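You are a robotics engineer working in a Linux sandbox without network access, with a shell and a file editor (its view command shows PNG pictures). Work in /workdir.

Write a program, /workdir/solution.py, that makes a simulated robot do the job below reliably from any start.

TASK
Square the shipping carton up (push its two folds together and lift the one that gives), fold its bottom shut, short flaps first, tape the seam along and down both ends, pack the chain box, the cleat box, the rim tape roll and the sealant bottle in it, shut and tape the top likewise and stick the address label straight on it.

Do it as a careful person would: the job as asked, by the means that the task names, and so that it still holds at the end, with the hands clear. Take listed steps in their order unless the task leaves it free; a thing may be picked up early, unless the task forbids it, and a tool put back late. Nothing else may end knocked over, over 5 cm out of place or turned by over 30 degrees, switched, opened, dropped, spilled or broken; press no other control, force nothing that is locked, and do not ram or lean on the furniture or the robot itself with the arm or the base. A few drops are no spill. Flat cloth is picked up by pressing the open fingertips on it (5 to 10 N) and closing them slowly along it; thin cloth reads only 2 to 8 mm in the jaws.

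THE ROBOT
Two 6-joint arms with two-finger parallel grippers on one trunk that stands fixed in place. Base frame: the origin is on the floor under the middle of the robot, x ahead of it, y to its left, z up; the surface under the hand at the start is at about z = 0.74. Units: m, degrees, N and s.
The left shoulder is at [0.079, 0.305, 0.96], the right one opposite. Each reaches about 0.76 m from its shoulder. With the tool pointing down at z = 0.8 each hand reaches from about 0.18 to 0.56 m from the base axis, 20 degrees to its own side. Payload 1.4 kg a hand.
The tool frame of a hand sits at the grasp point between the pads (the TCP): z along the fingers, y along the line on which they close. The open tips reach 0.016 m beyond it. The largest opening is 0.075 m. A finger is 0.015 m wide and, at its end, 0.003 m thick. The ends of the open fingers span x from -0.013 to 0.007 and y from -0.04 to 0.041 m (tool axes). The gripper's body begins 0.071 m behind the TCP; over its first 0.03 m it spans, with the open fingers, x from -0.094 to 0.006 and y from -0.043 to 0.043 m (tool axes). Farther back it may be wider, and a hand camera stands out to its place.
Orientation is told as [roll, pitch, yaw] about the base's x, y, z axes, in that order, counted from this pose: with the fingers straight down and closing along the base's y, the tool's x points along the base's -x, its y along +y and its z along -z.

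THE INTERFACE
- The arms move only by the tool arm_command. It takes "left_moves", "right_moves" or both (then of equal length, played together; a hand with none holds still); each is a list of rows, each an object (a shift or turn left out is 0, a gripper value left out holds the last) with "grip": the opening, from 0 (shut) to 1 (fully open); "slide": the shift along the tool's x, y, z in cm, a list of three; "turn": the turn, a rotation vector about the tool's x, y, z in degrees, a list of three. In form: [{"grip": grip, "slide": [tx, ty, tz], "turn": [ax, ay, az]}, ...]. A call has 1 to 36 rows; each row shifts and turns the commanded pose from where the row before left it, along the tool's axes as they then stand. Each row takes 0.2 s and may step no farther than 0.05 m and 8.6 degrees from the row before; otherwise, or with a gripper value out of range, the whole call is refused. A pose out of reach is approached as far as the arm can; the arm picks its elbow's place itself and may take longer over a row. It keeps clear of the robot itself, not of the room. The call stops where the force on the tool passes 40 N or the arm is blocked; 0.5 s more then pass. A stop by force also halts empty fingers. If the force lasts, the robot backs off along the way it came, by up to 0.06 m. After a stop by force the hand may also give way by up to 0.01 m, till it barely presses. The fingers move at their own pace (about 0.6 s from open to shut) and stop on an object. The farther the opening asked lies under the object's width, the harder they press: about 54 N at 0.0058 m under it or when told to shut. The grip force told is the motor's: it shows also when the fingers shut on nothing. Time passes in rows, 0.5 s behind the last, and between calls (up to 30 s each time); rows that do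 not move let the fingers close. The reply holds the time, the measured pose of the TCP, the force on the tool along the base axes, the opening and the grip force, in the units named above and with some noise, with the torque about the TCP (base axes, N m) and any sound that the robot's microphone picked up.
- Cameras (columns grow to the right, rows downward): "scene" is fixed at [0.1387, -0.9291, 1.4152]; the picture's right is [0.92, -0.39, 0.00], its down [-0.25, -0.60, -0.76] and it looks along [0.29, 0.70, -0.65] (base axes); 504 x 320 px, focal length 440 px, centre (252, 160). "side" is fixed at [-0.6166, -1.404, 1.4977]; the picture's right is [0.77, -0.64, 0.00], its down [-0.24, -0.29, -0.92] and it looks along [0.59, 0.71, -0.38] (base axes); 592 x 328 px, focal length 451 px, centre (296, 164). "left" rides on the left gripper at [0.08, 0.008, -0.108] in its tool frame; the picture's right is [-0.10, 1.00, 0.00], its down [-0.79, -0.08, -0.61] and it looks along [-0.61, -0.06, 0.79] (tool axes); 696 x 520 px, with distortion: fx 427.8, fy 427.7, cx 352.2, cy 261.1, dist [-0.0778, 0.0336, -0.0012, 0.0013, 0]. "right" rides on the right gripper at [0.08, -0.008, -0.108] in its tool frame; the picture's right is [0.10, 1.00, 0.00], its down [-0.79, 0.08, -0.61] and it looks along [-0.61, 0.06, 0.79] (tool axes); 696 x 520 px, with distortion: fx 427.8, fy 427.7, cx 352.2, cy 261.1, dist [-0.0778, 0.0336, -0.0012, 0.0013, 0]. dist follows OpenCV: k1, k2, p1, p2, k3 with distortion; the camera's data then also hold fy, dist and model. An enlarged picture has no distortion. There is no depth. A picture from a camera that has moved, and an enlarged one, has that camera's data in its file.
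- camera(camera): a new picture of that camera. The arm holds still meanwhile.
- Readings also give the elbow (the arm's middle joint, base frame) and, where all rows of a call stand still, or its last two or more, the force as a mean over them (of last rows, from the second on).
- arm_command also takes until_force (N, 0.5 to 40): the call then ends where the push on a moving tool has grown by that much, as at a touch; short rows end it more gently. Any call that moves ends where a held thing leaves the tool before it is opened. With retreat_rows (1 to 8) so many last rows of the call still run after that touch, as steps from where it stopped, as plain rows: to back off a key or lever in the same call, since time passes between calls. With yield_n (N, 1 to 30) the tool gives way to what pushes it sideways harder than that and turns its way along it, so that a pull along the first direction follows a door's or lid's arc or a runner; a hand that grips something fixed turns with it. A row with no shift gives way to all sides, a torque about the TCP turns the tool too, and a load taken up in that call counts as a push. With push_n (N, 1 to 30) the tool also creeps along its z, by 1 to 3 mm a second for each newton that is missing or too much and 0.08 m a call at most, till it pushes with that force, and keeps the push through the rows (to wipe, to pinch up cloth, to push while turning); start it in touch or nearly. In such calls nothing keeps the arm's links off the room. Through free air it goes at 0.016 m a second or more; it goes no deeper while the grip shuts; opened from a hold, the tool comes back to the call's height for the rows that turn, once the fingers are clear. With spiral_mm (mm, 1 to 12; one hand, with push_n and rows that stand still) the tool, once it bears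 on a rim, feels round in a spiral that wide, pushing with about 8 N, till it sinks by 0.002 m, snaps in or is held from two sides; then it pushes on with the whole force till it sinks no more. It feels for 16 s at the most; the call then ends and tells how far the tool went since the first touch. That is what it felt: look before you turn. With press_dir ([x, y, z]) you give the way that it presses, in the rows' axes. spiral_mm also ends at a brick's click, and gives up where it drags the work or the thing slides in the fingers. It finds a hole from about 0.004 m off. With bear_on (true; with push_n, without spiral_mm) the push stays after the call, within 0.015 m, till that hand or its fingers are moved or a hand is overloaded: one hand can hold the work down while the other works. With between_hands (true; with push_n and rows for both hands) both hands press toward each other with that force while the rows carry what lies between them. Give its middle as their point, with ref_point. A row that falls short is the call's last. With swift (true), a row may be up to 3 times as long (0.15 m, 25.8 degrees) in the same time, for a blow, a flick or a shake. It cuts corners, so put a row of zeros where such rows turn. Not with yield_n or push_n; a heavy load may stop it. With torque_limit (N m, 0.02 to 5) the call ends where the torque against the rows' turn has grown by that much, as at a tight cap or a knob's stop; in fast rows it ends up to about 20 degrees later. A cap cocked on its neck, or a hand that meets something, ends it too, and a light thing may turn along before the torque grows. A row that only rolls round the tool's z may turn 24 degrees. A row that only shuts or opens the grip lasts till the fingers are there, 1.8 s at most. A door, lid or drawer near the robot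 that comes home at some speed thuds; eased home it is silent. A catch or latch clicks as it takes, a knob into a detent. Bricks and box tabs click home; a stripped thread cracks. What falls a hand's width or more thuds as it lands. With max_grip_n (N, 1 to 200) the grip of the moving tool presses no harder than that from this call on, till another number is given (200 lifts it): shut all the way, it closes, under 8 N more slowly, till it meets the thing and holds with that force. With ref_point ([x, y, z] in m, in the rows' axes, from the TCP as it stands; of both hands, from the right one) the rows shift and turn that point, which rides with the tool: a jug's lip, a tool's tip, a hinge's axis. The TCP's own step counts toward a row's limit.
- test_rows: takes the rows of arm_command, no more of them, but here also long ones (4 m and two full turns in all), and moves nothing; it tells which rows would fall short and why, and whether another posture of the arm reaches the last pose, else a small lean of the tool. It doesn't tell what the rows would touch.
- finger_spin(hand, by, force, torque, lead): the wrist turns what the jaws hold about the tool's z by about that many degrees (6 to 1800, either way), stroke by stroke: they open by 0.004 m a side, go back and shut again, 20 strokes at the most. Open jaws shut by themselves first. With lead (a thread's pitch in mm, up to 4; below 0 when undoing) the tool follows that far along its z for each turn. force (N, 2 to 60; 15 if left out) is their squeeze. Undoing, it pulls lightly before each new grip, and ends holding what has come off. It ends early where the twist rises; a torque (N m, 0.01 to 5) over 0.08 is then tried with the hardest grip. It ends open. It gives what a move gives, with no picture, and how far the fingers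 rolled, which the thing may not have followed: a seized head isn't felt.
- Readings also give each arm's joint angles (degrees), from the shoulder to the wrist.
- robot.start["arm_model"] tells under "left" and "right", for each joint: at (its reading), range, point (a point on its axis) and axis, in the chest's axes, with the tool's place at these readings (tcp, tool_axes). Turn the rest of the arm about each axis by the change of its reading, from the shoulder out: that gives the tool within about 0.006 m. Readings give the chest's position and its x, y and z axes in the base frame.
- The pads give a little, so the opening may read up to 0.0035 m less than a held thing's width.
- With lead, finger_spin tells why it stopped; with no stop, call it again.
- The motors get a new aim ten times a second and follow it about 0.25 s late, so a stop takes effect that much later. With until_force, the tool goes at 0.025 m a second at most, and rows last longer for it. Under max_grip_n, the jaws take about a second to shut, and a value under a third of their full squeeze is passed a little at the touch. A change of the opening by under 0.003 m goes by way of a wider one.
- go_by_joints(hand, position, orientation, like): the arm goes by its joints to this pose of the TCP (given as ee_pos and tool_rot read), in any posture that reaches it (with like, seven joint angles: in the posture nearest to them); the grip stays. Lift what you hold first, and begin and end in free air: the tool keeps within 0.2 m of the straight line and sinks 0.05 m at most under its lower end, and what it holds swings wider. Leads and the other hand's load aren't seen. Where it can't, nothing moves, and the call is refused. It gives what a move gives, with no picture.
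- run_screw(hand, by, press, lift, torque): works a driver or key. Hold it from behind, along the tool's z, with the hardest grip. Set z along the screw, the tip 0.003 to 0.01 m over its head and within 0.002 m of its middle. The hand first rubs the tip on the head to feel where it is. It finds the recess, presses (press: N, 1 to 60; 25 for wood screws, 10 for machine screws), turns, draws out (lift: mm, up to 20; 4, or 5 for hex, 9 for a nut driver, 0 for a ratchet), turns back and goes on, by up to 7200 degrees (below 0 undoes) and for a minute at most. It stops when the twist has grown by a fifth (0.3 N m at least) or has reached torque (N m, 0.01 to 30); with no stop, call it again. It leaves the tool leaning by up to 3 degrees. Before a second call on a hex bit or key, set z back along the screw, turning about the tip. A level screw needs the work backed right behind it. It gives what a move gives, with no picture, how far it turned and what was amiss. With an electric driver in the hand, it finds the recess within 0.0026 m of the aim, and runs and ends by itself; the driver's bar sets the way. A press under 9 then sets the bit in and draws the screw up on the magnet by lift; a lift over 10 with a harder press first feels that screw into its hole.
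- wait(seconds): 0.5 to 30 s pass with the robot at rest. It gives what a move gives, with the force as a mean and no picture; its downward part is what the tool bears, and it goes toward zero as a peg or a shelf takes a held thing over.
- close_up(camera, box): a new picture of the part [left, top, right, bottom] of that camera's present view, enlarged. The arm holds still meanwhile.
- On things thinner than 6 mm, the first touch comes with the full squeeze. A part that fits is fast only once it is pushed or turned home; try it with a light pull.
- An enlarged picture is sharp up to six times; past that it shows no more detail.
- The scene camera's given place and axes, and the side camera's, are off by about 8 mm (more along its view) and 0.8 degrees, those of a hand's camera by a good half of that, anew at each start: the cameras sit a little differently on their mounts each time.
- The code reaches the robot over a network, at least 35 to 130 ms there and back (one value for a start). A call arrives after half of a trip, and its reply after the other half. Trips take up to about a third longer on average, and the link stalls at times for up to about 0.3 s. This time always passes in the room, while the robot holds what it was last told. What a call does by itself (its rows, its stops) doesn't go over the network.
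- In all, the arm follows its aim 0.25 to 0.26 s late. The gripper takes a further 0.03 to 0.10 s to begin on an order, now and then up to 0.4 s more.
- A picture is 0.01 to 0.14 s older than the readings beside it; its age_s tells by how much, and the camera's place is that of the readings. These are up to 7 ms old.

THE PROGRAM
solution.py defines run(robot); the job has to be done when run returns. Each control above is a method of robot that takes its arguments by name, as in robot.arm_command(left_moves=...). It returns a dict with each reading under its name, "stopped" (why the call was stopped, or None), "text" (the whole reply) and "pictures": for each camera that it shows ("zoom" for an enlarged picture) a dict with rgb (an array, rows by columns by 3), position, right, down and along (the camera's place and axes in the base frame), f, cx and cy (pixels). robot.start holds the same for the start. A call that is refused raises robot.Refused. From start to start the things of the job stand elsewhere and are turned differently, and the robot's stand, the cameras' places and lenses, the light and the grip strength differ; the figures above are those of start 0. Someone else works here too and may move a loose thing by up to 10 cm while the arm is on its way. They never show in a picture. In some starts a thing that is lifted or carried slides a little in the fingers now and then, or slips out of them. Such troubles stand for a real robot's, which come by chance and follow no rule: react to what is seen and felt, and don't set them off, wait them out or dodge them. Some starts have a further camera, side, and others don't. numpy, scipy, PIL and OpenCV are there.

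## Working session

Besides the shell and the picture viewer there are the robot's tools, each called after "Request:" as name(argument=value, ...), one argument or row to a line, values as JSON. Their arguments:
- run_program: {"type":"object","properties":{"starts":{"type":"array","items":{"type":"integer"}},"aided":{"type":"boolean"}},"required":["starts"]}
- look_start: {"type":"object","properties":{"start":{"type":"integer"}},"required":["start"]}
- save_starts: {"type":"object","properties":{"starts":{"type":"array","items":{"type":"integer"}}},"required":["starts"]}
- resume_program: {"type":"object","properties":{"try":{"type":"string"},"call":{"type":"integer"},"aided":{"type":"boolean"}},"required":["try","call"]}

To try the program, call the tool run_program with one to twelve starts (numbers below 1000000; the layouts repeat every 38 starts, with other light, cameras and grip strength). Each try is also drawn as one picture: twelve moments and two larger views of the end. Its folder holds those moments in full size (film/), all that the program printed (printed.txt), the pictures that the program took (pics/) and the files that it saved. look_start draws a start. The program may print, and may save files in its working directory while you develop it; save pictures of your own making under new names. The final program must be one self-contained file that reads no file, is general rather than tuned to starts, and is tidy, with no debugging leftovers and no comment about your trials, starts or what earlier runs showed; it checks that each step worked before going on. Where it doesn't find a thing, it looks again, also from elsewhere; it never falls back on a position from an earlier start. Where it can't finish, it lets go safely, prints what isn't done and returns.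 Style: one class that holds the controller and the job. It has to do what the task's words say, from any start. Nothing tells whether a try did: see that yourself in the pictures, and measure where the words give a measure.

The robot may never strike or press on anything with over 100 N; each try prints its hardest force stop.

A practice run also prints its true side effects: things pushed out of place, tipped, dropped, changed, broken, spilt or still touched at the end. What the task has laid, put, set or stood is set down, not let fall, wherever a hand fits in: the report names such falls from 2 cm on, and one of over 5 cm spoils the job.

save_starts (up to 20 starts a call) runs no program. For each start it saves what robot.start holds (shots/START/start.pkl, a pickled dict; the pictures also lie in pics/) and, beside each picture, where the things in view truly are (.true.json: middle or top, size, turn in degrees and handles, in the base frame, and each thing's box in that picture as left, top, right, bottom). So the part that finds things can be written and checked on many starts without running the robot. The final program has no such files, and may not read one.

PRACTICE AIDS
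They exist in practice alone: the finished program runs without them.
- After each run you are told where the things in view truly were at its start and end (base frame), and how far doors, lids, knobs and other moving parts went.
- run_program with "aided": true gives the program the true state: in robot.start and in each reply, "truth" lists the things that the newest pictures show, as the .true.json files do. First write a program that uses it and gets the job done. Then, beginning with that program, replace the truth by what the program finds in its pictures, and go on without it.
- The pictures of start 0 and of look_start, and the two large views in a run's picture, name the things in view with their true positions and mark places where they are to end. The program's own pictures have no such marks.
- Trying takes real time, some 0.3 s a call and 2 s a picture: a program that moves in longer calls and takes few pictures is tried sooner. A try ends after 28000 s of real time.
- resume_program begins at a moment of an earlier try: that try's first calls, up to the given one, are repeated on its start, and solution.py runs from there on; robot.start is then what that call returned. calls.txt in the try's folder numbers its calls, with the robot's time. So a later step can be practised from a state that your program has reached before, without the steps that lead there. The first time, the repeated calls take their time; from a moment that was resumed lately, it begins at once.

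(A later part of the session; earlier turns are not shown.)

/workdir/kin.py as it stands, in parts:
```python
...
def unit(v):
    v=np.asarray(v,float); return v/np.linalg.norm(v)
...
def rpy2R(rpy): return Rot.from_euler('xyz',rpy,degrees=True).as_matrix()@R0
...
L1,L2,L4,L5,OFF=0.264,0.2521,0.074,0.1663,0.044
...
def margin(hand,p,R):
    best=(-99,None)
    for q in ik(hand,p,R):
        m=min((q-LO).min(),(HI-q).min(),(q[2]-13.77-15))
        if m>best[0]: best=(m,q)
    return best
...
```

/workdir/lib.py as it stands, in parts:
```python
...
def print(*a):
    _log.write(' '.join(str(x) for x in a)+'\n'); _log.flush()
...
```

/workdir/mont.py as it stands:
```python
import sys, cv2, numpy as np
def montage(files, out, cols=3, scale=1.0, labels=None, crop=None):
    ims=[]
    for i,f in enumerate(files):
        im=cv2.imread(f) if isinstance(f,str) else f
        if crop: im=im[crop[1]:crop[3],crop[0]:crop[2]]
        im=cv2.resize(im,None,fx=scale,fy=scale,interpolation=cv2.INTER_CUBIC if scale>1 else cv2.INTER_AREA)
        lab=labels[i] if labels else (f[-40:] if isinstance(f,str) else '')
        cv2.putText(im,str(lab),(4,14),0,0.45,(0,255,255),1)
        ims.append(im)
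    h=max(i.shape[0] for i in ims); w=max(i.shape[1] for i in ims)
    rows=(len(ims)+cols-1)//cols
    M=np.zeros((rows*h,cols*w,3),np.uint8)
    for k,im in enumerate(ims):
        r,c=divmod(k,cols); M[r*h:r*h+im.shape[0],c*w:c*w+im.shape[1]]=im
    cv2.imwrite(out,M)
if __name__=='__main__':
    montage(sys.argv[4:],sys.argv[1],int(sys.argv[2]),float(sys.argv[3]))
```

View /workdir/tmp/m.png

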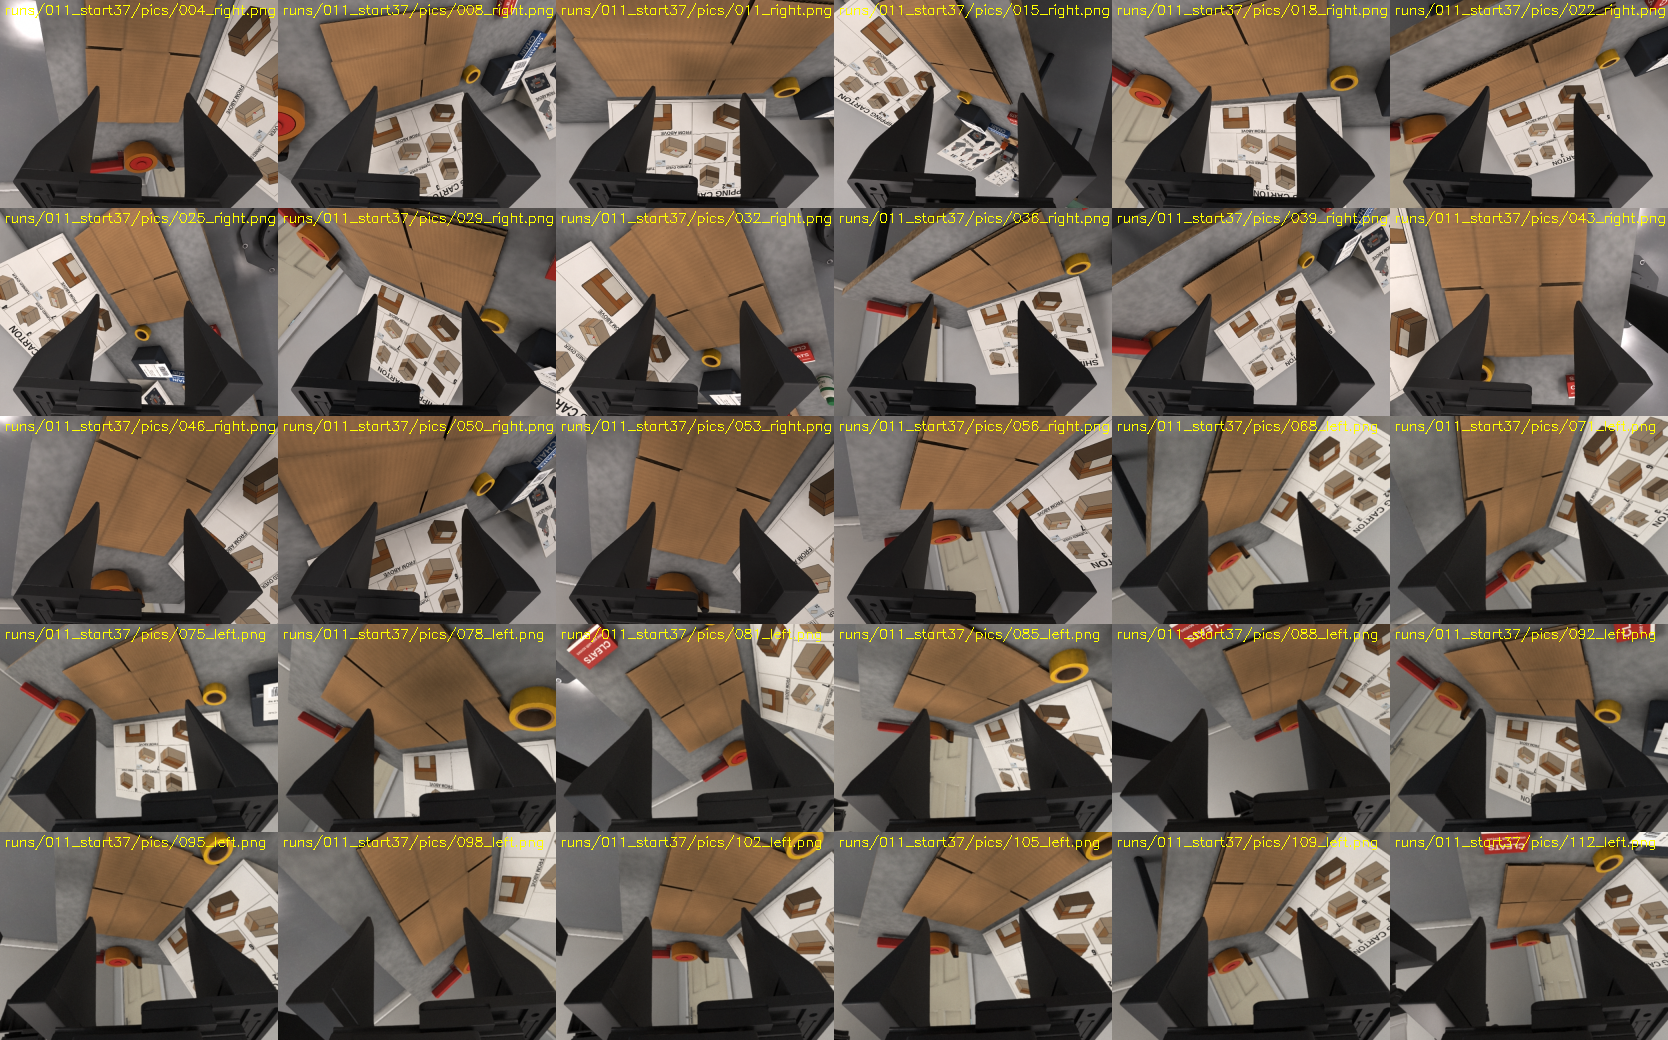

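```bash
cd /workdir
cat > vis.py <<'EOF'
import cv2, numpy as np
from kin import *
class Cam:
    def __init__(s,pic):
        s.rgb=pic['rgb']; s.p=np.array(pic['position'],float)
        R=np.column_stack([pic['right'],pic['down'],pic['along']]); s.R=Rot.from_matrix(R).as_matrix()
        s.K=np.array([[pic['f'],0,pic['cx']],[0,pic.get('fy',pic['f']),pic['cy']],[0,0,1.]]); s.dist=np.array(pic.get('dist',np.zeros(5)),float)
    def proj(s,P,p=None,R=None):
        p=s.p if p is None else p; R=s.R if R is None else R
        c=(np.asarray(P)-p)@R; z=np.maximum(c[...,2],1e-3); x=c[...,0]/z; y=c[...,1]/z
        k1,k2,p1,p2,k3=s.dist; r2=np.minimum(x*x+y*y,2); g=1+k1*r2+k2*r2*r2
        return np.stack([s.K[0,0]*(x*g+2*p1*x*y+p2*(r2+2*x*x))+s.K[0,2]-0.5, s.K[1,1]*(y*g+p1*(r2+2*y*y)+2*p2*x*y)+s.K[1,2]-0.5],-1)
    def norm(s,uv): return cv2.undistortPoints(np.asarray(uv,float).reshape(-1,1,2)+0.5,s.K,s.dist).reshape(-1,2)
    def rays(s,uv):
        n=s.norm(uv); return np.column_stack([n,np.ones(len(n))])@s.R.T
    def onz(s,uv,z):
        d=s.rays(uv); return s.p+d*((z-s.p[2])/d[:,2])[:,None]
    def warp(s,o,a,b,w,h,res,img=None):
        g=np.stack(np.meshgrid(np.arange(w),np.arange(h)),-1)*res
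        uv=s.proj(np.asarray(o)+g[...,:1]*np.asarray(a)+g[...,1:]*np.asarray(b)).astype(np.float32)
        return cv2.remap(s.rgb if img is None else img,uv[...,0],uv[...,1],cv2.INTER_LINEAR),uv
EOF
python3 - <<'EOF'
import pickle
from vis import *
from mont import montage
c,am,out=pickle.load(open('runs/011_start37/cal.pkl','rb'))
ims=[]
for k in (4,6,8,12,1,19):
    cam=Cam(out[k][2])
    im,_=cam.warp([0.7,0.0,0.752],[0,-1,0],[-1,0,0],500,380,0.001)
    for y in (-0.06,-0.21,-0.42): cv2.line(im,(int(-y*1000),0),(int(-y*1000),380),(0,255,0),1)
    for x in (0.387,0.643): cv2.line(im,(0,int(700-x*1000)),(500,int(700-x*1000)),(0,255,0),1)
    ims.append(im[...,::-1].copy())
montage(ims,'tmp/m.png',3)
from kin import *
h,r,pic=out[0]; cam=Cam(pic); R=rpy2R(r[h+'_tool_rot']); print(R.T@(cam.p-r[h+'_ee_pos']), R.T@cam.R)
h,r,pic=out[20]; cam=Cam(pic); R=rpy2R(r[h+'_tool_rot']); print(R.T@(cam.p-r[h+'_ee_pos']), R.T@cam.R)
for s in range(0,38,6):
    st=pickle.load(open(f'shots/{s}/start.pkl','rb'))
    for h in ('left','right'):
        cam=Cam(st['pictures'][h]); R=rpy2R(st[h+'_tool_rot']); print(s,h,np.round(R.T@(cam.p-st[h+'_ee_pos']),4),np.round((R.T@cam.R)[:,2],3),cam.K[0],cam.K[1],cam.rgb.shape)
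EOF
```

```text
[ 0.07970828 -0.00854244 -0.10798281] [[ 9.76683128e-02 -7.86664575e-01 -6.09606223e-01]
 [ 9.95219011e-01  7.72916477e-02  5.97086432e-02]
 [ 1.46794982e-04 -6.12523345e-01  7.90452485e-01]]
[ 0.07988772  0.00746555 -0.10721394] [[-9.76693769e-02 -7.86948584e-01 -6.09239377e-01]
 [ 9.95218837e-01 -7.74759138e-02 -5.94722605e-02]
 [-3.99766300e-04 -6.12135123e-01  7.90753078e-01]]
0 left [ 0.0794  0.0081 -0.1076] [-0.61 -0.06  0.79] [427.8   0.  352.2] [  0.  427.7 261.1] (520, 696, 3)
0 right [ 0.079  -0.0084 -0.1078] [-0.61   0.061  0.79 ] [427.8   0.  352.2] [  0.  427.7 261.1] (520, 696, 3)
6 left [ 0.0794  0.0084 -0.1075] [-0.608 -0.059  0.792] [427.8   0.  352.2] [  0.  427.7 261.1] (520, 696, 3)
6 right [ 0.0791 -0.0077 -0.1078] [-0.608  0.06   0.791] [427.8   0.  352.2] [  0.  427.7 261.1] (520, 696, 3)
12 left [ 0.0794  0.0079 -0.1072] [-0.61 -0.06  0.79] [427.8   0.  352.2] [  0.  427.7 261.1] (520, 696, 3)
12 right [ 0.0794 -0.0084 -0.1076] [-0.61   0.059  0.79 ] [427.8   0.  352.2] [  0.  427.7 261.1] (520, 696, 3)
18 left [ 0.0796  0.0084 -0.1077] [-0.609 -0.061  0.791] [427.8   0.  352.2] [  0.  427.7 261.1] (520, 696, 3)
18 right [ 0.0793 -0.008  -0.1078] [-0.608  0.059  0.791] [427.8   0.  352.2] [  0.  427.7 261.1] (520, 696, 3)
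24 left [ 0.0795  0.0077 -0.1078] [-0.611 -0.06   0.79 ] [427.8   0.  352.2] [  0.  427.7 261.1] (520, 696, 3)
24 right [ 0.0799 -0.0082 -0.1077] [-0.612  0.059  0.789] [427.8   0.  352.2] [  0.  427.7 261.1] (520, 696, 3)
30 left [ 0.0801  0.0079 -0.1074] [-0.609 -0.06   0.791] [427.8   0.  352.2] [  0.  427.7 261.1] (520, 696, 3)
30 right [ 0.0799 -0.0072 -0.1076] [-0.609  0.058  0.791] [427.8   0.  352.2] [  0.  427.7 261.1] (520, 696, 3)
36 left [ 0.0794  0.0078 -0.1076] [-0.609 -0.06   0.791] [427.8   0.  352.2] [  0.  427.7 261.1] (520, 696, 3)
36 right [ 0.0798 -0.0085 -0.1077] [-0.61   0.059  0.79 ] [427.8   0.  352.2] [  0.  427.7 261.1] (520, 696, 3)
```

View /workdir/tmp/m.png

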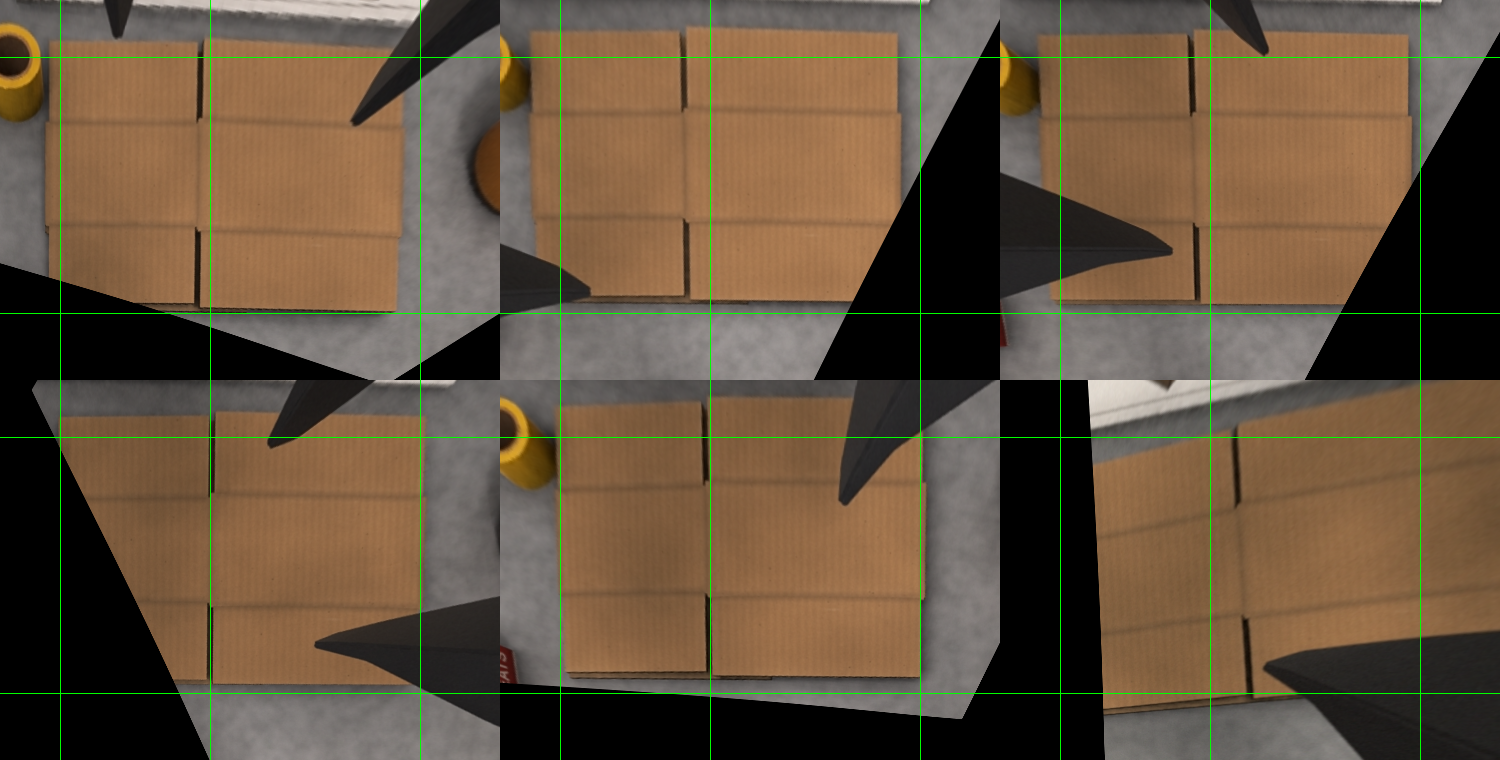

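```bash
cd /workdir; cat > study1.py <<'EOF'
import pickle,sys
from vis import *
from mont import montage
from scipy.optimize import least_squares
from scipy.ndimage import map_coordinates, gaussian_filter1d
from scipy.sparse import lil_matrix
np.set_printoptions(precision=3,suppress=True,linewidth=200)
def gmask(pics):
    m=np.max([p['rgb'].max(2) for p in pics],0)<95
    return cv2.dilate(m.astype(np.uint8),np.ones((9,9)))>0
def flat_edges(c):
    u=rot([0,0,1],c['yaw'])@[1,0,0]; v=np.cross([0,0,1],u); o=np.array(c['centre'])*[1,1,0]
    def P(a,b): return o+u*a+v*b+[0,0,0.7528 if a>0.045 else 0.7528-(0.045-a)*0.035]
    E=[]
    def add(a,b,inside,n):
        for t in (np.arange(n)+0.5)/n:
            q=np.array(a)+(np.array(b)-a)*t; d=unit(np.array(b)-a)
            E.append((P(*q),P(*(q+d*0.002)),P(*(q+np.array(inside)*0.002))))
    for s in (1,-1):
        add((-0.098,s*0.124),(0.038,s*0.124),(0,-s),10); add((0.052,s*0.128),(0.248,s*0.128),(0,-s),14)
        add((-0.102,s*0.056),(-0.102,s*0.12),(1,0),5); add((0.252,s*0.058),(0.252,s*0.124),(-1,0),5)
        add((0.042,s*0.058),(0.042,s*0.12),(-1,0),5); add((0.048,s*0.058),(0.048,s*0.12),(1,0),5)
    add((-0.105,-0.045),(-0.105,0.045),(1,0),6); add((0.255,-0.048),(0.255,0.048),(-1,0),6)
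    return np.array(E)
def search(cam,ch,mask,E,p,R,rng):
    a=cam.proj(E[:,0],p,R); b=cam.proj(E[:,1],p,R); c=cam.proj(E[:,2],p,R)
    t=b-a; n=np.stack([t[:,1],-t[:,0]],1); n/=np.linalg.norm(n,axis=1)[:,None]+1e-9; n*=-np.sign(((c-a)*n).sum(1))[:,None]
    k=np.arange(-rng-2,rng+2.01,0.5); S=a[:,None]+n[:,None]*k[None,:,None]
    prof=map_coordinates(ch,[S[...,1],S[...,0]],order=1,mode='nearest'); bad=map_coordinates(mask.astype(float),[S[...,1],S[...,0]],order=1,cval=1)>0
    g=-gaussian_filter1d(prof,1.5,axis=1,order=1,mode='nearest'); g[bad]=0; g[:,:4]=0; g[:,-4:]=0
    j=(g*np.exp(-0.5*(k/(rng*1.0))**2)).argmax(1); i=np.arange(len(a)); ok=(g[i,j]>2.0)&~bad[i,len(k)//2]
    jm,jp=np.clip(j-1,0,None),np.clip(j+1,None,len(k)-1); den=g[i,jm]-2*g[i,j]+g[i,jp]
    off=k[j]+0.25*(g[i,jm]-g[i,jp])/np.where(den<-1e-6,den,-1e9)
    return E[ok,0],(a+n*off[:,None])[ok],n[ok]
def pose(cam,x): return cam.p+x[:3],Rot.from_rotvec(x[3:6]).as_matrix()@cam.R
def run(name):
    c,am,out=pickle.load(open(f'runs/{name}/cal.pkl','rb'))
    masks={h:gmask([o[2] for o in out if o[0]==h]) for h in ('left','right')}
    E=flat_edges(c); cams=[Cam(o[2]) for o in out]; Xs=[]; EM=[]
    chs=[cv2.GaussianBlur(cam.rgb[...,0].astype(np.float32)-cam.rgb[...,2],(0,0),0.8) for cam in cams]
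    for k,cam in enumerate(cams):
        x=np.zeros(6)
        for rng in (45,30,20,10,6,4):
            P,uv,n=search(cam,chs[k],masks[out[k][0]],E,*pose(cam,x),rng)
            f=lambda x: np.concatenate([((cam.proj(P,*pose(cam,x))-uv)*n).sum(1)/(rng/6),x[:3]/0.008,x[3:]/0.06])
            x=least_squares(f,x,loss='soft_l1').x
        Xs.append(x); EM.append((P,uv,n))
    sift=cv2.SIFT_create(); x0=c['centre'][0]+0.15; F=[]
    for k,cam in enumerate(cams):
        c2=Cam(out[k][2]); c2.p,c2.R=pose(cam,Xs[k]); b=rot([0,1,0],25)@[0,0,1]
        o=np.array([x0,c['centre'][1]+0.25,0.74])+b*0.36
        im,uv=c2.warp(o,[0,-1,0],-b,600,360,0.001); m,_=c2.warp(o,[0,-1,0],-b,600,360,0.001,(~masks[out[k][0]]).astype(np.uint8)*255)
        kp,de=sift.detectAndCompute(cv2.cvtColor(im,cv2.COLOR_RGB2GRAY),cv2.erode(m,np.ones((9,9))))
        q=np.array([a.pt for a in kp]).reshape(-1,2); W=o+q[:,:1]*0.001*np.array([0,-1,0])-q[:,1:]*0.001*b
        F.append((q,de,c2.proj(W),W))
    M=[]; bf=cv2.BFMatcher()
    for i in range(len(cams)):
        for j in range(i):
            if len(F[i][0])<10 or len(F[j][0])<10: continue
            mm=np.array([(a.queryIdx,a.trainIdx) for a,b in bf.knnMatch(F[i][1],F[j][1],k=2) if a.distance<0.75*b.distance]).reshape(-1,2)
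            if len(mm)<12: continue
            H,inl=cv2.findHomography(F[i][0][mm[:,0]],F[j][0][mm[:,1]],cv2.RANSAC,1.5)
            if inl is None or inl.sum()<12: continue
            mm=mm[inl[:,0]>0]; mm=mm[np.random.default_rng(0).permutation(len(mm))[:14]]
            M.append((i,j,cams[i].norm(F[i][2][mm[:,0]]),F[j][2][mm[:,1]]))
    N=len(cams); x=np.concatenate(Xs+[[x0,25,0]])
    def res(x,sp=False):
        Ps=[pose(cams[k],x[6*k:6*k+6]) for k in range(N)]; r=[]; dep=[]
        nrm=rot([0,0,1],x[-1])@rot([0,1,0],x[-2])@[1,0,0]; o=np.array([x[-3],c['centre'][1],0.74])
        for k in range(N):
            P,uv,n=EM[k]; r.append(np.concatenate([((cams[k].proj(P,*Ps[k])-uv)*n).sum(1)/0.6,x[6*k:6*k+3]/0.02,x[6*k+3:6*k+6]/0.1])); dep.append([k])
        for i,j,a,b in M:
            d=np.column_stack([a,np.ones(len(a))])@Ps[i][1].T; W=Ps[i][0]+d*(((o-Ps[i][0])@nrm)/(d@nrm))[:,None]
            r.append((cams[j].proj(W,*Ps[j])-b).ravel()/1.5); dep.append([i,j])
        if sp:
            S=lil_matrix((sum(map(len,r)),len(x))); a=0
            for rr,dd in zip(r,dep):
                for k in dd: S[a:a+len(rr),6*k:6*k+6]=1
                S[a:a+len(rr),-3:]=1; a+=len(rr)
            return S
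        return np.concatenate(r)
    from scipy.optimize._numdiff import approx_derivative, group_columns
    for it in range(4):
        S=res(x,True); G=group_columns(S)
        for _ in range(3):
            r=res(x); J=approx_derivative(res,x,method='2-point',sparsity=(S,G)); w=1/(1+(r/(2 if it else 6))**2)
            A=(J.T@J.multiply(w[:,None])).toarray(); x=x-np.linalg.solve(A,J.T@(w*r))
        EM[:]=[search(cams[k],chs[k],masks[out[k][0]],E,*pose(cams[k],x[6*k:6*k+6]),(10,5,3,3)[it]) for k in range(N)]
    sd=np.sqrt(np.diag(np.linalg.inv(A)))
    print(name,'card',x[-3:],'med res',np.median(abs(r)),len(M))
    T=[(out[k][0],out[k][1],cams[k].p,cams[k].R,*pose(cams[k],x[6*k:6*k+6]),sd[6*k:6*k+6]) for k in range(N)]
    pickle.dump((am,T,masks),open(f'tmp/true_{name}.pkl','wb'))
    if name.endswith('37'):
        for k in range(0,N,2): print(out[k][0][0],np.round(np.delete(out[k][1][out[k][0]+'_joint angles'],2)),np.round(x[6*k:6*k+3]*1000,1),np.round(np.degrees(x[6*k+3:6*k+6]),1),np.round(sd[6*k:6*k+3].max()*1000,1))
for n in sys.argv[1:]: run(n)
EOF
time python3 study1.py 011_start37 011_start23 011_start10
```

```text
011_start37 card [ 0.677 30.239 -0.042] med res 0.17527426509437305 344
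r [ 12.  25.  69.  77.  89. 100.] [  1.4   7.1 -10.4] [-2.1  1.8  0.1] 0.8
r [  0.   2. 132.  13.  81.   1.] [ 1.9 -3.1 -1.4] [-0.8  3.  -0.1] 0.3
r [ 33.  14.  94.  62. 111.  56.] [ 2.8 -3.8 -2. ] [-2.2  1.7  0. ] 0.4
r [ 20. -11.  94.  79. 106. -37.] [ 9.2 -7.1  5.9] [-1.8  2.8  0. ] 0.9
r [  5.  11.  98.  56.  96. -49.] [ 7.9 -3.7  2.3] [-1.2  3.1  0.2] 0.5
r [-55. -23. 130.  75.  49. -34.] [3.8 3.7 1.3] [1.6 2.4 0.8] 0.6
r [  4.  14. 101.  52.  84.  73.] [ 3.   5.2 -5.2] [-1.4  2.4  0. ] 0.6
r [11. 37. 67. 74. 89. 87.] [ 1.7  5.5 -7.9] [-2.   2.   0.2] 0.7
l [42. 24. 84. 45. 71.  1.] [28.8  2.8 -3.5] [ 3.6 -0.5 -4.2] 0.6
l [ 73.  42.  68.  47. 128.   8.] [22.4  3.4  4.4] [ 6.6 -1.  -3. ] 0.7
l [45. 18. 75. 58. 81. 29.] [20.3  6.3 -9.5] [ 4.1 -0.9 -3.3] 0.8
l [ 41.  44.  35.  77.  87. -62.] [13.  -8.8 -6.7] [ 4.1 -0.1 -3.6] 0.6
l [ 32.   8. 112.  27.  65. -56.] [18.5 -8.7 -2.8] [ 3.6 -0.9 -3.1] 0.5
l [ 41.  30.  65.  61.  81. -16.] [19.  -2.  -3.1] [ 4.  -0.4 -3.7] 0.7
l [ 43.  26.  79.  47.  78. -15.] [22.1 -0.2 -2.7] [ 4.1 -0.7 -3.3] 0.8
l [ 70.  29.  79.  45. 118.   5.] [21.9  2.9  2.2] [ 6.1 -1.1 -3.3] 0.8
011_start23 card [ 0.628 30.213 -0.098] med res 0.18708069890487877 396
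011_start10 card [ 0.628 30.223 -0.099] med res 0.18115181450702056 343
real	1m48.489s
user	1m48.610s
sys	0m2.594s
```

```bash
cd /workdir; cat >> kin.py <<'EOF'
def chain(hand,q):
    """points and axes of the six joints, TCP, R (q in degrees, six values)"""
    s=1 if hand=='left' else -1
    az=-s*np.radians(q[0]); r=np.array([np.cos(az),np.sin(az),0]); n=np.array([-r[1],r[0],0]); Z=np.array([0,0,1.])
    d=lambda a: r*np.sin(np.radians(a))+Z*np.cos(np.radians(a))
    B=np.array([0.06,0.3*s,0.96]); S=B+0.02*r; E=S+L1*d(q[1]); W=E+L2*d(q[1]+q[2]-13.77); d4=d(q[1]+q[2]+q[3]); P5=W+L4*d4
    a5=np.cross(n,d4); b=np.radians(q[4]-90)*s; z=d4*np.cos(b)+n*np.sin(b)
    c=-s*np.radians(q[5]); x=a5*np.cos(c)+np.cross(z,a5)*np.sin(c)
    R=np.column_stack([x,np.cross(z,x),z])
    return np.array([B,S,E,W,P5,P5]),np.array([-s*Z,n,n,n,-s*a5,-s*z]),P5+L5*z+OFF*x,R
EOF
cat > study2.py <<'EOF'
import pickle
from kin import *
np.set_printoptions(precision=2,suppress=True,linewidth=200)
D=[]
for n in ('011_start37','011_start23','011_start10'):
    am,T,_=pickle.load(open(f'tmp/true_{n}.pkl','rb'))
    for h in ('left','right'): D.append((n,h,[t for t in T if t[0]==h]))
h,r=D[0][2][0][:2]; q=np.delete(r[h+'_joint angles'],2); P,A,p,R=chain(h,q); print(p*1000-np.array(r[h+'_ee_pos'])*1000, R.T@rpy2R(r[h+'_tool_rot']))
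for i in range(6):
    e=np.eye(6)[i]*0.01; print(np.round((chain(h,q+e)[2]-p)/np.radians(.01)-np.cross(A[i],p-P[i]),3),end='')
print()
def grav(P,A,p,R):
    com=[(P[1]+P[2])/2,(P[2]+P[3])/2,(P[3]+P[4])/2,P[4]+R[:,2]*0.02,P[4]+R[:,2]*0.08+R[:,0]*0.012]; m=[1.5,1.0,0.45,0.4,0.7]
    return np.array([sum(A[i]@np.cross(com[k]-P[i],[0,0,-9.81*m[k]]) for k in range(max(i-1,0),5)) for i in range(6)])
def build(T,mode):
    rows=[];ys=[];qp=None
    for h,r,p0,R0_,p1,R1,sd in T:
        q=np.delete(r[h+'_joint angles'],2); P,A,p,R=chain(h,q); g=grav(P,A,p,R)
        J=np.vstack([np.cross(A,p0-P).T,A.T])*np.pi/180
        M=np.block([[R0_*0.001,np.zeros((3,3))],[np.zeros((3,3)),R0_*np.pi/180]])
        cols=[J,M]
        if 'g' in mode: cols.append((J*g)[:,1:5])
        if 's' in mode: cols.append((J*np.tanh(g/0.1))[:,4:6])
        if 'b' in mode: cols.append(J*np.sign(q-qp) if qp is not None else J*0)
        if 'l' in mode: cols.append(J*(q-[0,0,100,50,90,0])/100)
        qp=q
        y=np.concatenate([p1-p0,Rot.from_matrix(R1@R0_.T).as_rotvec()])
        w=np.array([1000]*3+[300]*3)/max(1,sd[:3].max()*1000/0.8)
        rows.append(np.hstack(cols)*w[:,None]); ys.append(y*w)
    return np.vstack(rows),np.concatenate(ys)
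for mode in ('','g','gs','gsb','gsl'):
    print('mode',mode)
    for n,h,T in D:
        A,y=build(T,mode); lam=np.ones(A.shape[1])*0.1
        w=np.ones(len(y))
        for _ in range(5):
            x=np.linalg.solve((A*w[:,None]).T@A+np.diag(lam**2),(A*w[:,None]).T@y); r=y-A@x; w=1/(1+(r/2)**2)
        print(' ',n[-2:],h[0],'rms',np.sqrt((r.reshape(-1,6)**2).mean(0)),x if mode in('gs','gsb') else '')
EOF
python3 study2.py
```

```text
[-0.06  0.41  0.28] [[ 1. -0.  0.]
 [ 0.  1. -0.]
 [-0.  0.  1.]]
[-0.  0.  0.][-0.  0. -0.][-0.  0.  0.][-0.  0.  0.][-0.  0.  0.][ 0. -0.  0.]
mode 
  37 l rms [3.67 2.05 2.24 0.96 1.06 1.78] 
  37 r rms [3.04 2.   3.88 0.88 0.76 1.1 ] 
  23 l rms [1.31 1.54 1.4  0.65 0.69 0.92] 
  23 r rms [14.27  4.04  8.73  6.18 15.16  3.98] 
  10 l rms [2.23 1.5  1.36 0.62 0.88 1.3 ] 
  10 r rms [13.49  3.07  7.82  4.94 13.75  3.41] 
mode g
  37 l rms [3.61 2.05 2.01 0.95 1.19 1.73] 
  37 r rms [2.89 1.97 3.69 0.81 0.9  1.12] 
  23 l rms [1.16 1.44 1.17 0.71 0.42 0.87] 
  23 r rms [14.26  4.06  8.79  6.21 14.94  4.06] 
  10 l rms [2.32 1.39 1.11 0.58 0.66 1.31] 
  10 r rms [13.5   3.05  7.76  4.87 13.7   3.41] 
mode gs
  37 l rms [3.63 2.05 1.97 1.15 1.06 1.61] [-0.5   2.11 -2.23  3.13  1.02 -5.11  3.14  1.34 13.92 -0.03 -0.08  0.07 -0.04  0.02  0.55 -2.54  0.61 -0.22]
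  37 r rms [3.   1.93 3.69 0.73 0.8  1.01] [ 0.26  1.91 -4.22  4.52  1.32 -1.04 -0.87 -7.76  6.19  0.08 -0.26  1.    0.    0.09  0.29 -1.22  0.34  0.21]
  23 l rms [1.13 1.46 1.14 0.67 0.44 0.88] [ 0.18 -1.14  3.82 -1.97 -0.18  3.95 -2.98  1.13 -1.51 -0.15  0.52 -0.66  0.05 -0.37 -0.22 -0.46  0.2   0.03]
  23 r rms [14.22  4.02  8.8   6.23 14.99  3.85] [ 0.06  1.61  0.35  1.5  -0.1  -2.82  0.53  2.54  1.8  -0.35 -0.07  0.66 -0.05 -0.33  0.05 -1.12  0.08  0.7 ]
  10 l rms [2.31 1.39 1.1  0.56 0.65 1.34] [-0.12 -1.21  4.96 -2.08 -0.97  2.36 -0.82 -1.73  2.27 -0.29  0.52  0.31  0.05 -0.57  0.2  -0.07  0.13  0.13]
  10 r rms [13.46  2.99  7.78  4.94 13.72  3.24] [ 0.16  0.49  0.2   0.63  0.27 -1.1   0.51  6.05 -0.96 -0.69 -0.32  1.04  0.01 -0.19  0.25 -0.79  0.24  0.62]
mode gsb
  37 l rms [3.64 2.02 1.8  1.08 1.   1.64] [-0.48  2.32 -2.33  3.75  1.02 -5.19  3.2   1.2  13.82 -0.05  0.04  0.03 -0.06  0.03 -0.2  -1.88  0.44 -0.17 -0.   -0.01  0.05 -0.11 -0.03  0.  ]
  37 r rms [2.88 1.44 3.2  0.71 0.84 0.7 ] [ 0.28  2.08 -4.75  4.76  1.31 -0.86 -1.53 -8.9   6.03  0.04 -0.17  0.85 -0.01  0.14 -0.01 -1.08  0.35  0.07 -0.14  0.4   0.45 -0.04  0.01  0.13]
  23 l rms [1.12 1.46 1.15 0.61 0.42 0.86] [ 0.2  -1.17  3.84 -2.02 -0.19  3.86 -2.98  1.13 -1.62 -0.14  0.59 -0.72  0.05 -0.37 -0.15 -0.51  0.2  -0.13 -0.01 -0.    0.04  0.04 -0.02 -0.06]
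  23 r rms [14.23  4.01  8.86  6.17 14.9   3.78] [ 0.07  1.68  0.01  1.26 -0.08 -2.83  0.63  3.48  1.17 -0.33 -0.08  0.67 -0.07 -0.21  0.02 -1.    0.12  0.37 -0.12  0.02 -0.08 -0.    0.06  0.04]
  10 l rms [2.13 1.13 0.97 0.52 0.68 1.39] [-0.13 -0.76  4.33 -2.05 -0.99  2.36 -0.64 -1.49  1.04 -0.34  0.52  0.33  0.03 -0.5   0.15 -0.24  0.14  0.06 -0.1  -0.05 -0.09 -0.1  -0.07 -0.04]
  10 r rms [13.48  2.89  7.83  5.01 13.87  3.14] [ 0.17  0.51 -0.38  0.52  0.26 -1.18  0.52  6.71 -1.57 -0.7  -0.37  1.08  0.01 -0.05 -0.17 -0.58  0.2   0.34 -0.13 -0.02 -0.02 -0.15  0.01  0.04]
mode gsl
  37 l rms [3.71 2.05 1.91 0.93 1.06 1.59] 
  37 r rms [2.77 1.04 2.62 0.78 0.91 0.58] 
  23 l rms [0.83 1.1  0.81 0.76 0.54 0.84] 
  23 r rms [14.38  3.88  8.96  6.19 15.08  3.71] 
  10 l rms [2.17 1.28 0.76 0.46 0.64 1.21] 
  10 r rms [13.48  2.93  7.91  4.87 13.72  3.13] 
```

```bash
cd /workdir; cat > study3.py <<'EOF'
import pickle
from kin import *
exec(open('study2.py').read().split("def build")[0].split("h,r=D[0]")[0]); exec("def grav"+open('study2.py').read().split("def grav")[1].split("def build")[0])
def build(T,mode):
    rows=[];ys=[];qp=None;lam=None
    for h,r,p0,R0_,p1,R1,sd in T:
        q=np.delete(r[h+'_joint angles'],2); P,A,p,R=chain(h,q); g=grav(P,A,p,R)
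        J=np.vstack([np.cross(A,p0-P).T,A.T])*np.pi/180
        M=np.block([[R0_*0.001,np.zeros((3,3))],[np.zeros((3,3)),R0_*np.pi/180]])
        cols=[J,M]; lam=[2]*6+[4]*3+[.5]*3
        tr=lambda *v: np.vstack([np.array(v).T*0.001,np.zeros((3,len(v)))])
        if 'g' in mode: cols.append((J*g)[:,1:5]); lam+=[.3,.3,1,1]
        if 'B' in mode: cols.append(tr(*np.eye(3))); lam+=[5]*3
        if 'T' in mode: cols.append(np.vstack([np.cross(np.eye(3)[:2],p0-P[0]).T,np.eye(3)[:2].T])*np.pi/180); lam+=[1]*2
        if 'L' in mode: cols.append(tr(unit(P[2]-P[1]),unit(P[3]-P[2]),unit(P[4]-P[3]),A[1])); lam+=[5]*4
        if 'b' in mode: cols.append(J*np.sign(q-qp) if qp is not None else J*0); lam+=[.3]*6
        if 'l' in mode: cols.append(J*(q-[0,0,100,50,90,0])/100); lam+=[1]*6
        qp=q
        y=np.concatenate([p1-p0,Rot.from_matrix(R1@R0_.T).as_rotvec()])
        w=np.array([1000]*3+[300]*3)/max(1,sd[:3].max()*1000/0.8)
        rows.append(np.hstack(cols)*w[:,None]); ys.append(y*w)
    return np.vstack(rows),np.concatenate(ys),1/np.array(lam)
for mode in ('','g','B','T','L','b','l','BT','BTL','gBTL'):
    s=[];xs=[]
    for n,h,T in D:
        A,y,lam=build(T,mode); w=np.ones(len(y))
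        for _ in range(9):
            x=np.linalg.solve((A*w[:,None]).T@A+np.diag(lam**2),(A*w[:,None]).T@y); r=y-A@x; e=np.sqrt((r.reshape(-1,6)**2).mean(1)); w=np.repeat(1/(1+(e/1.5)**2),6)
        s.append(np.median(e)); xs.append(x)
        if mode=='': print(n,h,np.round(e,1))
    print(mode,np.array(s))
    if mode in ('','BTL','B'): print(np.round(xs,1))
EOF
python3 study3.py
```

```text
011_start37 left [4.8 0.8 0.8 1.  0.9 3.  1.  1.3 2.7 0.4 1.  4.4 1.4 0.9 1.  2. ]
011_start37 right [2.  1.7 2.1 3.6 1.2 3.6 2.  1.6 1.1 2.  2.9 1.8 1.4 1.6 2.6 0.7]
011_start23 left [1.1 1.1 1.2 0.7 1.  0.4 1.1 0.7 1.  1.9 1.2 1.1 1.6 1.1 1.4 0.9]
011_start23 right [ 1.   1.1  1.1  1.5  2.6  3.2  0.6  1.2  1.   2.   1.6 38.8  0.5  1.3  0.6  1.5]
011_start10 left [0.5 0.8 1.3 0.8 1.1 0.5 1.  0.7 1.6 1.  1.6 0.9 1.1 1.7 3.7 0.6]
011_start10 right [ 0.7  1.   1.2  1.1  1.3  1.8  0.5  2.6  1.   4.5  2.4 35.   0.9  1.1  0.5  0.7]
 [1.03 1.88 1.09 1.21 0.98 1.09]
[[-0.5  1.8 -2.1  3.4  1.2 -5.   3.7  1.3 13.9 -0.  -0.1  0.2]
 [ 0.3  2.  -3.3  4.1  1.3 -0.1 -2.4 -6.8  5.3  0.   0.3  0.3]
 [ 0.1 -0.7  1.7 -2.1 -0.2  4.5 -1.9  1.1 -1.8 -0.2  0.2 -0.1]
 [ 0.1  1.1 -1.2  1.4 -0.1 -2.2 -0.9  2.8  1.4 -0.3  0.3  0.1]
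 [-0.2 -0.4  1.4 -2.  -1.   2.3 -1.3 -1.7  1.  -0.3  0.6  0.3]
 [ 0.2  0.5 -0.6  0.5  0.3 -0.2 -1.6  6.6 -1.2 -0.7  0.3  0.3]]
g [1.05 1.77 0.96 1.12 0.83 1.11]
B [0.7  0.84 0.71 1.06 0.69 1.04]
[[ 0.2  0.4 -0.4  3.2  1.4 -4.4  1.4  3.   9.4 -0.  -0.1  0.2 12.  -2.6 -4.3]
 [ 0.3  0.5 -0.1  2.4  1.3 -0.1 -2.9 -3.6 -2.2  0.   0.2  0.3 12.   1.3  0.1]
 [-0.   0.1  0.3 -1.5 -0.3  4.3 -1.7  0.5  1.3 -0.1  0.2 -0.1 -5.1  4.1  0.1]
 [ 0.   0.5  0.2  0.6 -0.1 -2.3 -1.8  3.5  0.3 -0.3  0.4  0.2  4.   1.8  2. ]
 [-0.2  0.1  0.4 -1.6 -1.   2.2 -1.1 -1.8  4.1 -0.2  0.6  0.3 -3.7  4.1  0.3]
 [ 0.2  0.7 -0.6  0.3  0.3 -0.2 -1.5  6.  -0.4 -0.7  0.3  0.3 -1.  -0.2  1.9]]
T [1.07 1.87 0.96 1.09 0.84 1.04]
L [1.21 1.07 0.67 1.19 0.64 0.97]
b [1.08 1.7  1.04 1.08 0.88 1.04]
l [1.04 1.57 0.81 1.15 0.75 0.96]
BT [0.69 0.8  0.64 0.88 0.68 1.  ]
BTL [0.71 0.89 0.5  0.8  0.62 0.94]
[[ 0.1  0.2 -0.4  3.3  1.4 -4.5  1.1  4.6  7.3 -0.1 -0.1  0.3 15.1 -5.2 -4.2  0.1  0.2 -1.4 -2.6  1.7 -1.5]
 [ 0.5  0.4 -0.3  2.5  1.2  0.1 -3.2 -4.9 -0.5  0.   0.2  0.3 10.5  1.3 -1.2 -0.2  0.1  0.8  1.1 -2.2 -1.4]
 [-0.2 -0.   0.4 -1.5 -0.6  4.4 -1.5  1.9 -0.6 -0.2  0.1 -0.2 -1.8  3.  -0.2  0.2 -0.2 -1.2 -1.3  0.8 -2.2]
 [ 0.2  1.2 -0.3  0.9 -0.6 -2.  -1.8  3.1  1.  -0.2  0.3  0.2  4.2  2.5 -2.  -0.4 -0.7 -1.4 -0.9 -4.6 -2.7]
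 [-0.3 -0.2  0.5 -1.5 -1.3  2.3 -0.9  0.4  0.6 -0.3  0.6  0.3  1.2 -0.4 -0.8  0.4 -0.1 -2.1 -3.2  0.9 -1.2]
 [ 0.3  1.  -0.9  0.3 -0.1  0.1 -1.8  6.4 -0.8 -0.6  0.3  0.3  0.3  0.3 -1.  -0.4 -0.1 -2.2 -1.5 -4.4 -2. ]]
gBTL [0.71 0.79 0.51 0.87 0.57 0.9 ]
```

```bash
cd /workdir
cat > study4.py <<'EOF'
import pickle,sys
from kin import *
np.set_printoptions(precision=2,suppress=True,linewidth=200)
def recs(f):
    f=open(f,'rb')
    while True:
        try: yield pickle.load(f)
        except EOFError: return
if __name__=='__main__':
  for n,tag,cmd,r in recs('runs/010_start37/rec.pkl'):
    if tag!='path' or n<9: continue
    for h in ('left','right'):
        q=np.delete(r[h+'_joint angles'],2); qc=margin(h,*cmd[h])[1]; P,A,p,R=chain(h,q)
        tau=np.cross(A,p-P)@np.array(r[h+'_wrist_force'])+A@np.array(r[h+'_ft_torque'])
        print(h[0],q-qc,tau,tau/np.radians(q-qc))
  E=[]
  for n,tag,cmd,r in recs('runs/011_start37/rec.pkl'):
    for h in ('left','right'):
        q=np.delete(r[h+'_joint angles'],2); qc=margin(h,*cmd[h])[1]; E.append(q-qc)
  print(np.mean(E,0),np.std(E,0),np.abs(E).max(0))
EOF
python3 study4.py; python3 - <<'EOF'
import pickle
exec(open('/workdir/study3.py').read().split("for mode in")[0])
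C={}
for n,h,T in D:
    A,y,lam=build(T,'B'); w=np.ones(len(y))
    for _ in range(9):
        x=np.linalg.solve((A*w[:,None]).T@A+np.diag(lam**2),(A*w[:,None]).T@y); r=y-A@x; e=np.sqrt((r.reshape(-1,6)**2).mean(1)); w=np.repeat(1/(1+(e/1.5)**2),6)
    C.setdefault(int(n[-2:]),{})[h]=x
pickle.dump(C,open('/workdir/tmp/calib.pkl','wb'))
EOF
```

```text
l [-0.37 -0.51  0.2   0.19 -0.1  -0.32] [-0.45  0.04  0.33  0.24  0.03 -0.01] [ 69.49  -4.32  96.97  70.67 -17.53   2.54]
r [-0.8  -0.46 -0.07 -0.84  0.62 -0.09] [-1.27 -0.92 -0.63 -0.16  0.24 -0.06] [ 90.87 113.57 504.25  10.52  22.35  42.37]
l [-1.22 -1.32  0.29  1.79  1.34 -0.44] [-1.61 -1.46  0.18  0.56  0.18 -0.03] [75.46 63.72 36.39 18.03  7.69  3.53]
r [-1.8  -0.6  -1.07 -0.92  1.89 -0.97] [-2.89 -1.82 -1.44 -0.48  0.58 -0.19] [ 91.74 175.53  76.71  30.    17.56  11.1 ]
l [-2.13 -1.75 -0.31  3.79  2.7  -0.9 ] [-2.19 -2.18  0.26  0.95  0.29 -0.09] [ 59.09  71.1  -48.01  14.38   6.14   6.02]
r [-2.78 -1.11 -1.54 -1.49  3.42 -1.63] [-4.14 -3.32 -2.53 -0.78  0.76 -0.26] [ 85.39 170.76  94.27  30.06  12.65   9.15]
l [-1.28 -1.99 -0.07  1.4   2.69 -0.71] [-0.88 -0.55  0.14  0.35  0.2  -0.11] [  39.32   15.87 -122.7    14.21    4.25    9.24]
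r [-2.73 -1.67 -1.47 -1.91  4.5  -1.58] [-4.97 -5.73 -3.41 -0.62  1.   -0.33] [104.33 196.58 132.72  18.49  12.7   12.12]
l [-0.87 -1.96 -0.11 -0.09  1.11 -0.36] [-0.61 -1.29 -0.62 -0.12  0.12 -0.02] [ 40.3   37.77 314.39  74.34   6.1    2.66]
r [-2.65 -1.63 -1.53 -1.55  3.14 -1.2 ] [-3.09 -2.99 -2.02 -0.48  0.46 -0.14] [ 66.87 105.09  75.48  17.7    8.42   6.46]
l [-0.92 -1.91 -0.44 -0.25  1.26 -0.37] [-0.9  -0.79 -0.19  0.14  0.2  -0.06] [ 56.06  23.61  24.47 -32.03   8.99   9.99]
r [-3.35 -1.98 -1.96 -1.59  4.41 -1.61] [-4.34 -3.57 -2.45 -0.65  0.84 -0.28] [ 74.28 103.25  71.54  23.27  10.93  10.04]
l [-1.02 -2.06 -0.47 -0.62  1.54 -0.44] [-1.08 -1.19 -0.54 -0.05  0.22 -0.07] [60.58 32.95 65.9   4.31  8.02  8.69]
r [-3.93 -2.61 -1.8  -2.21  5.72 -1.99] [-4.67 -4.16 -2.76 -0.69  0.91 -0.23] [68.16 91.44 87.49 17.86  9.07  6.61]
[ 0.05  0.05  0.05 -0.1   0.07 -0.04] [0.13 0.27 0.29 0.24 0.16 0.16] [0.56 0.69 1.64 0.93 0.46 1.02]
```

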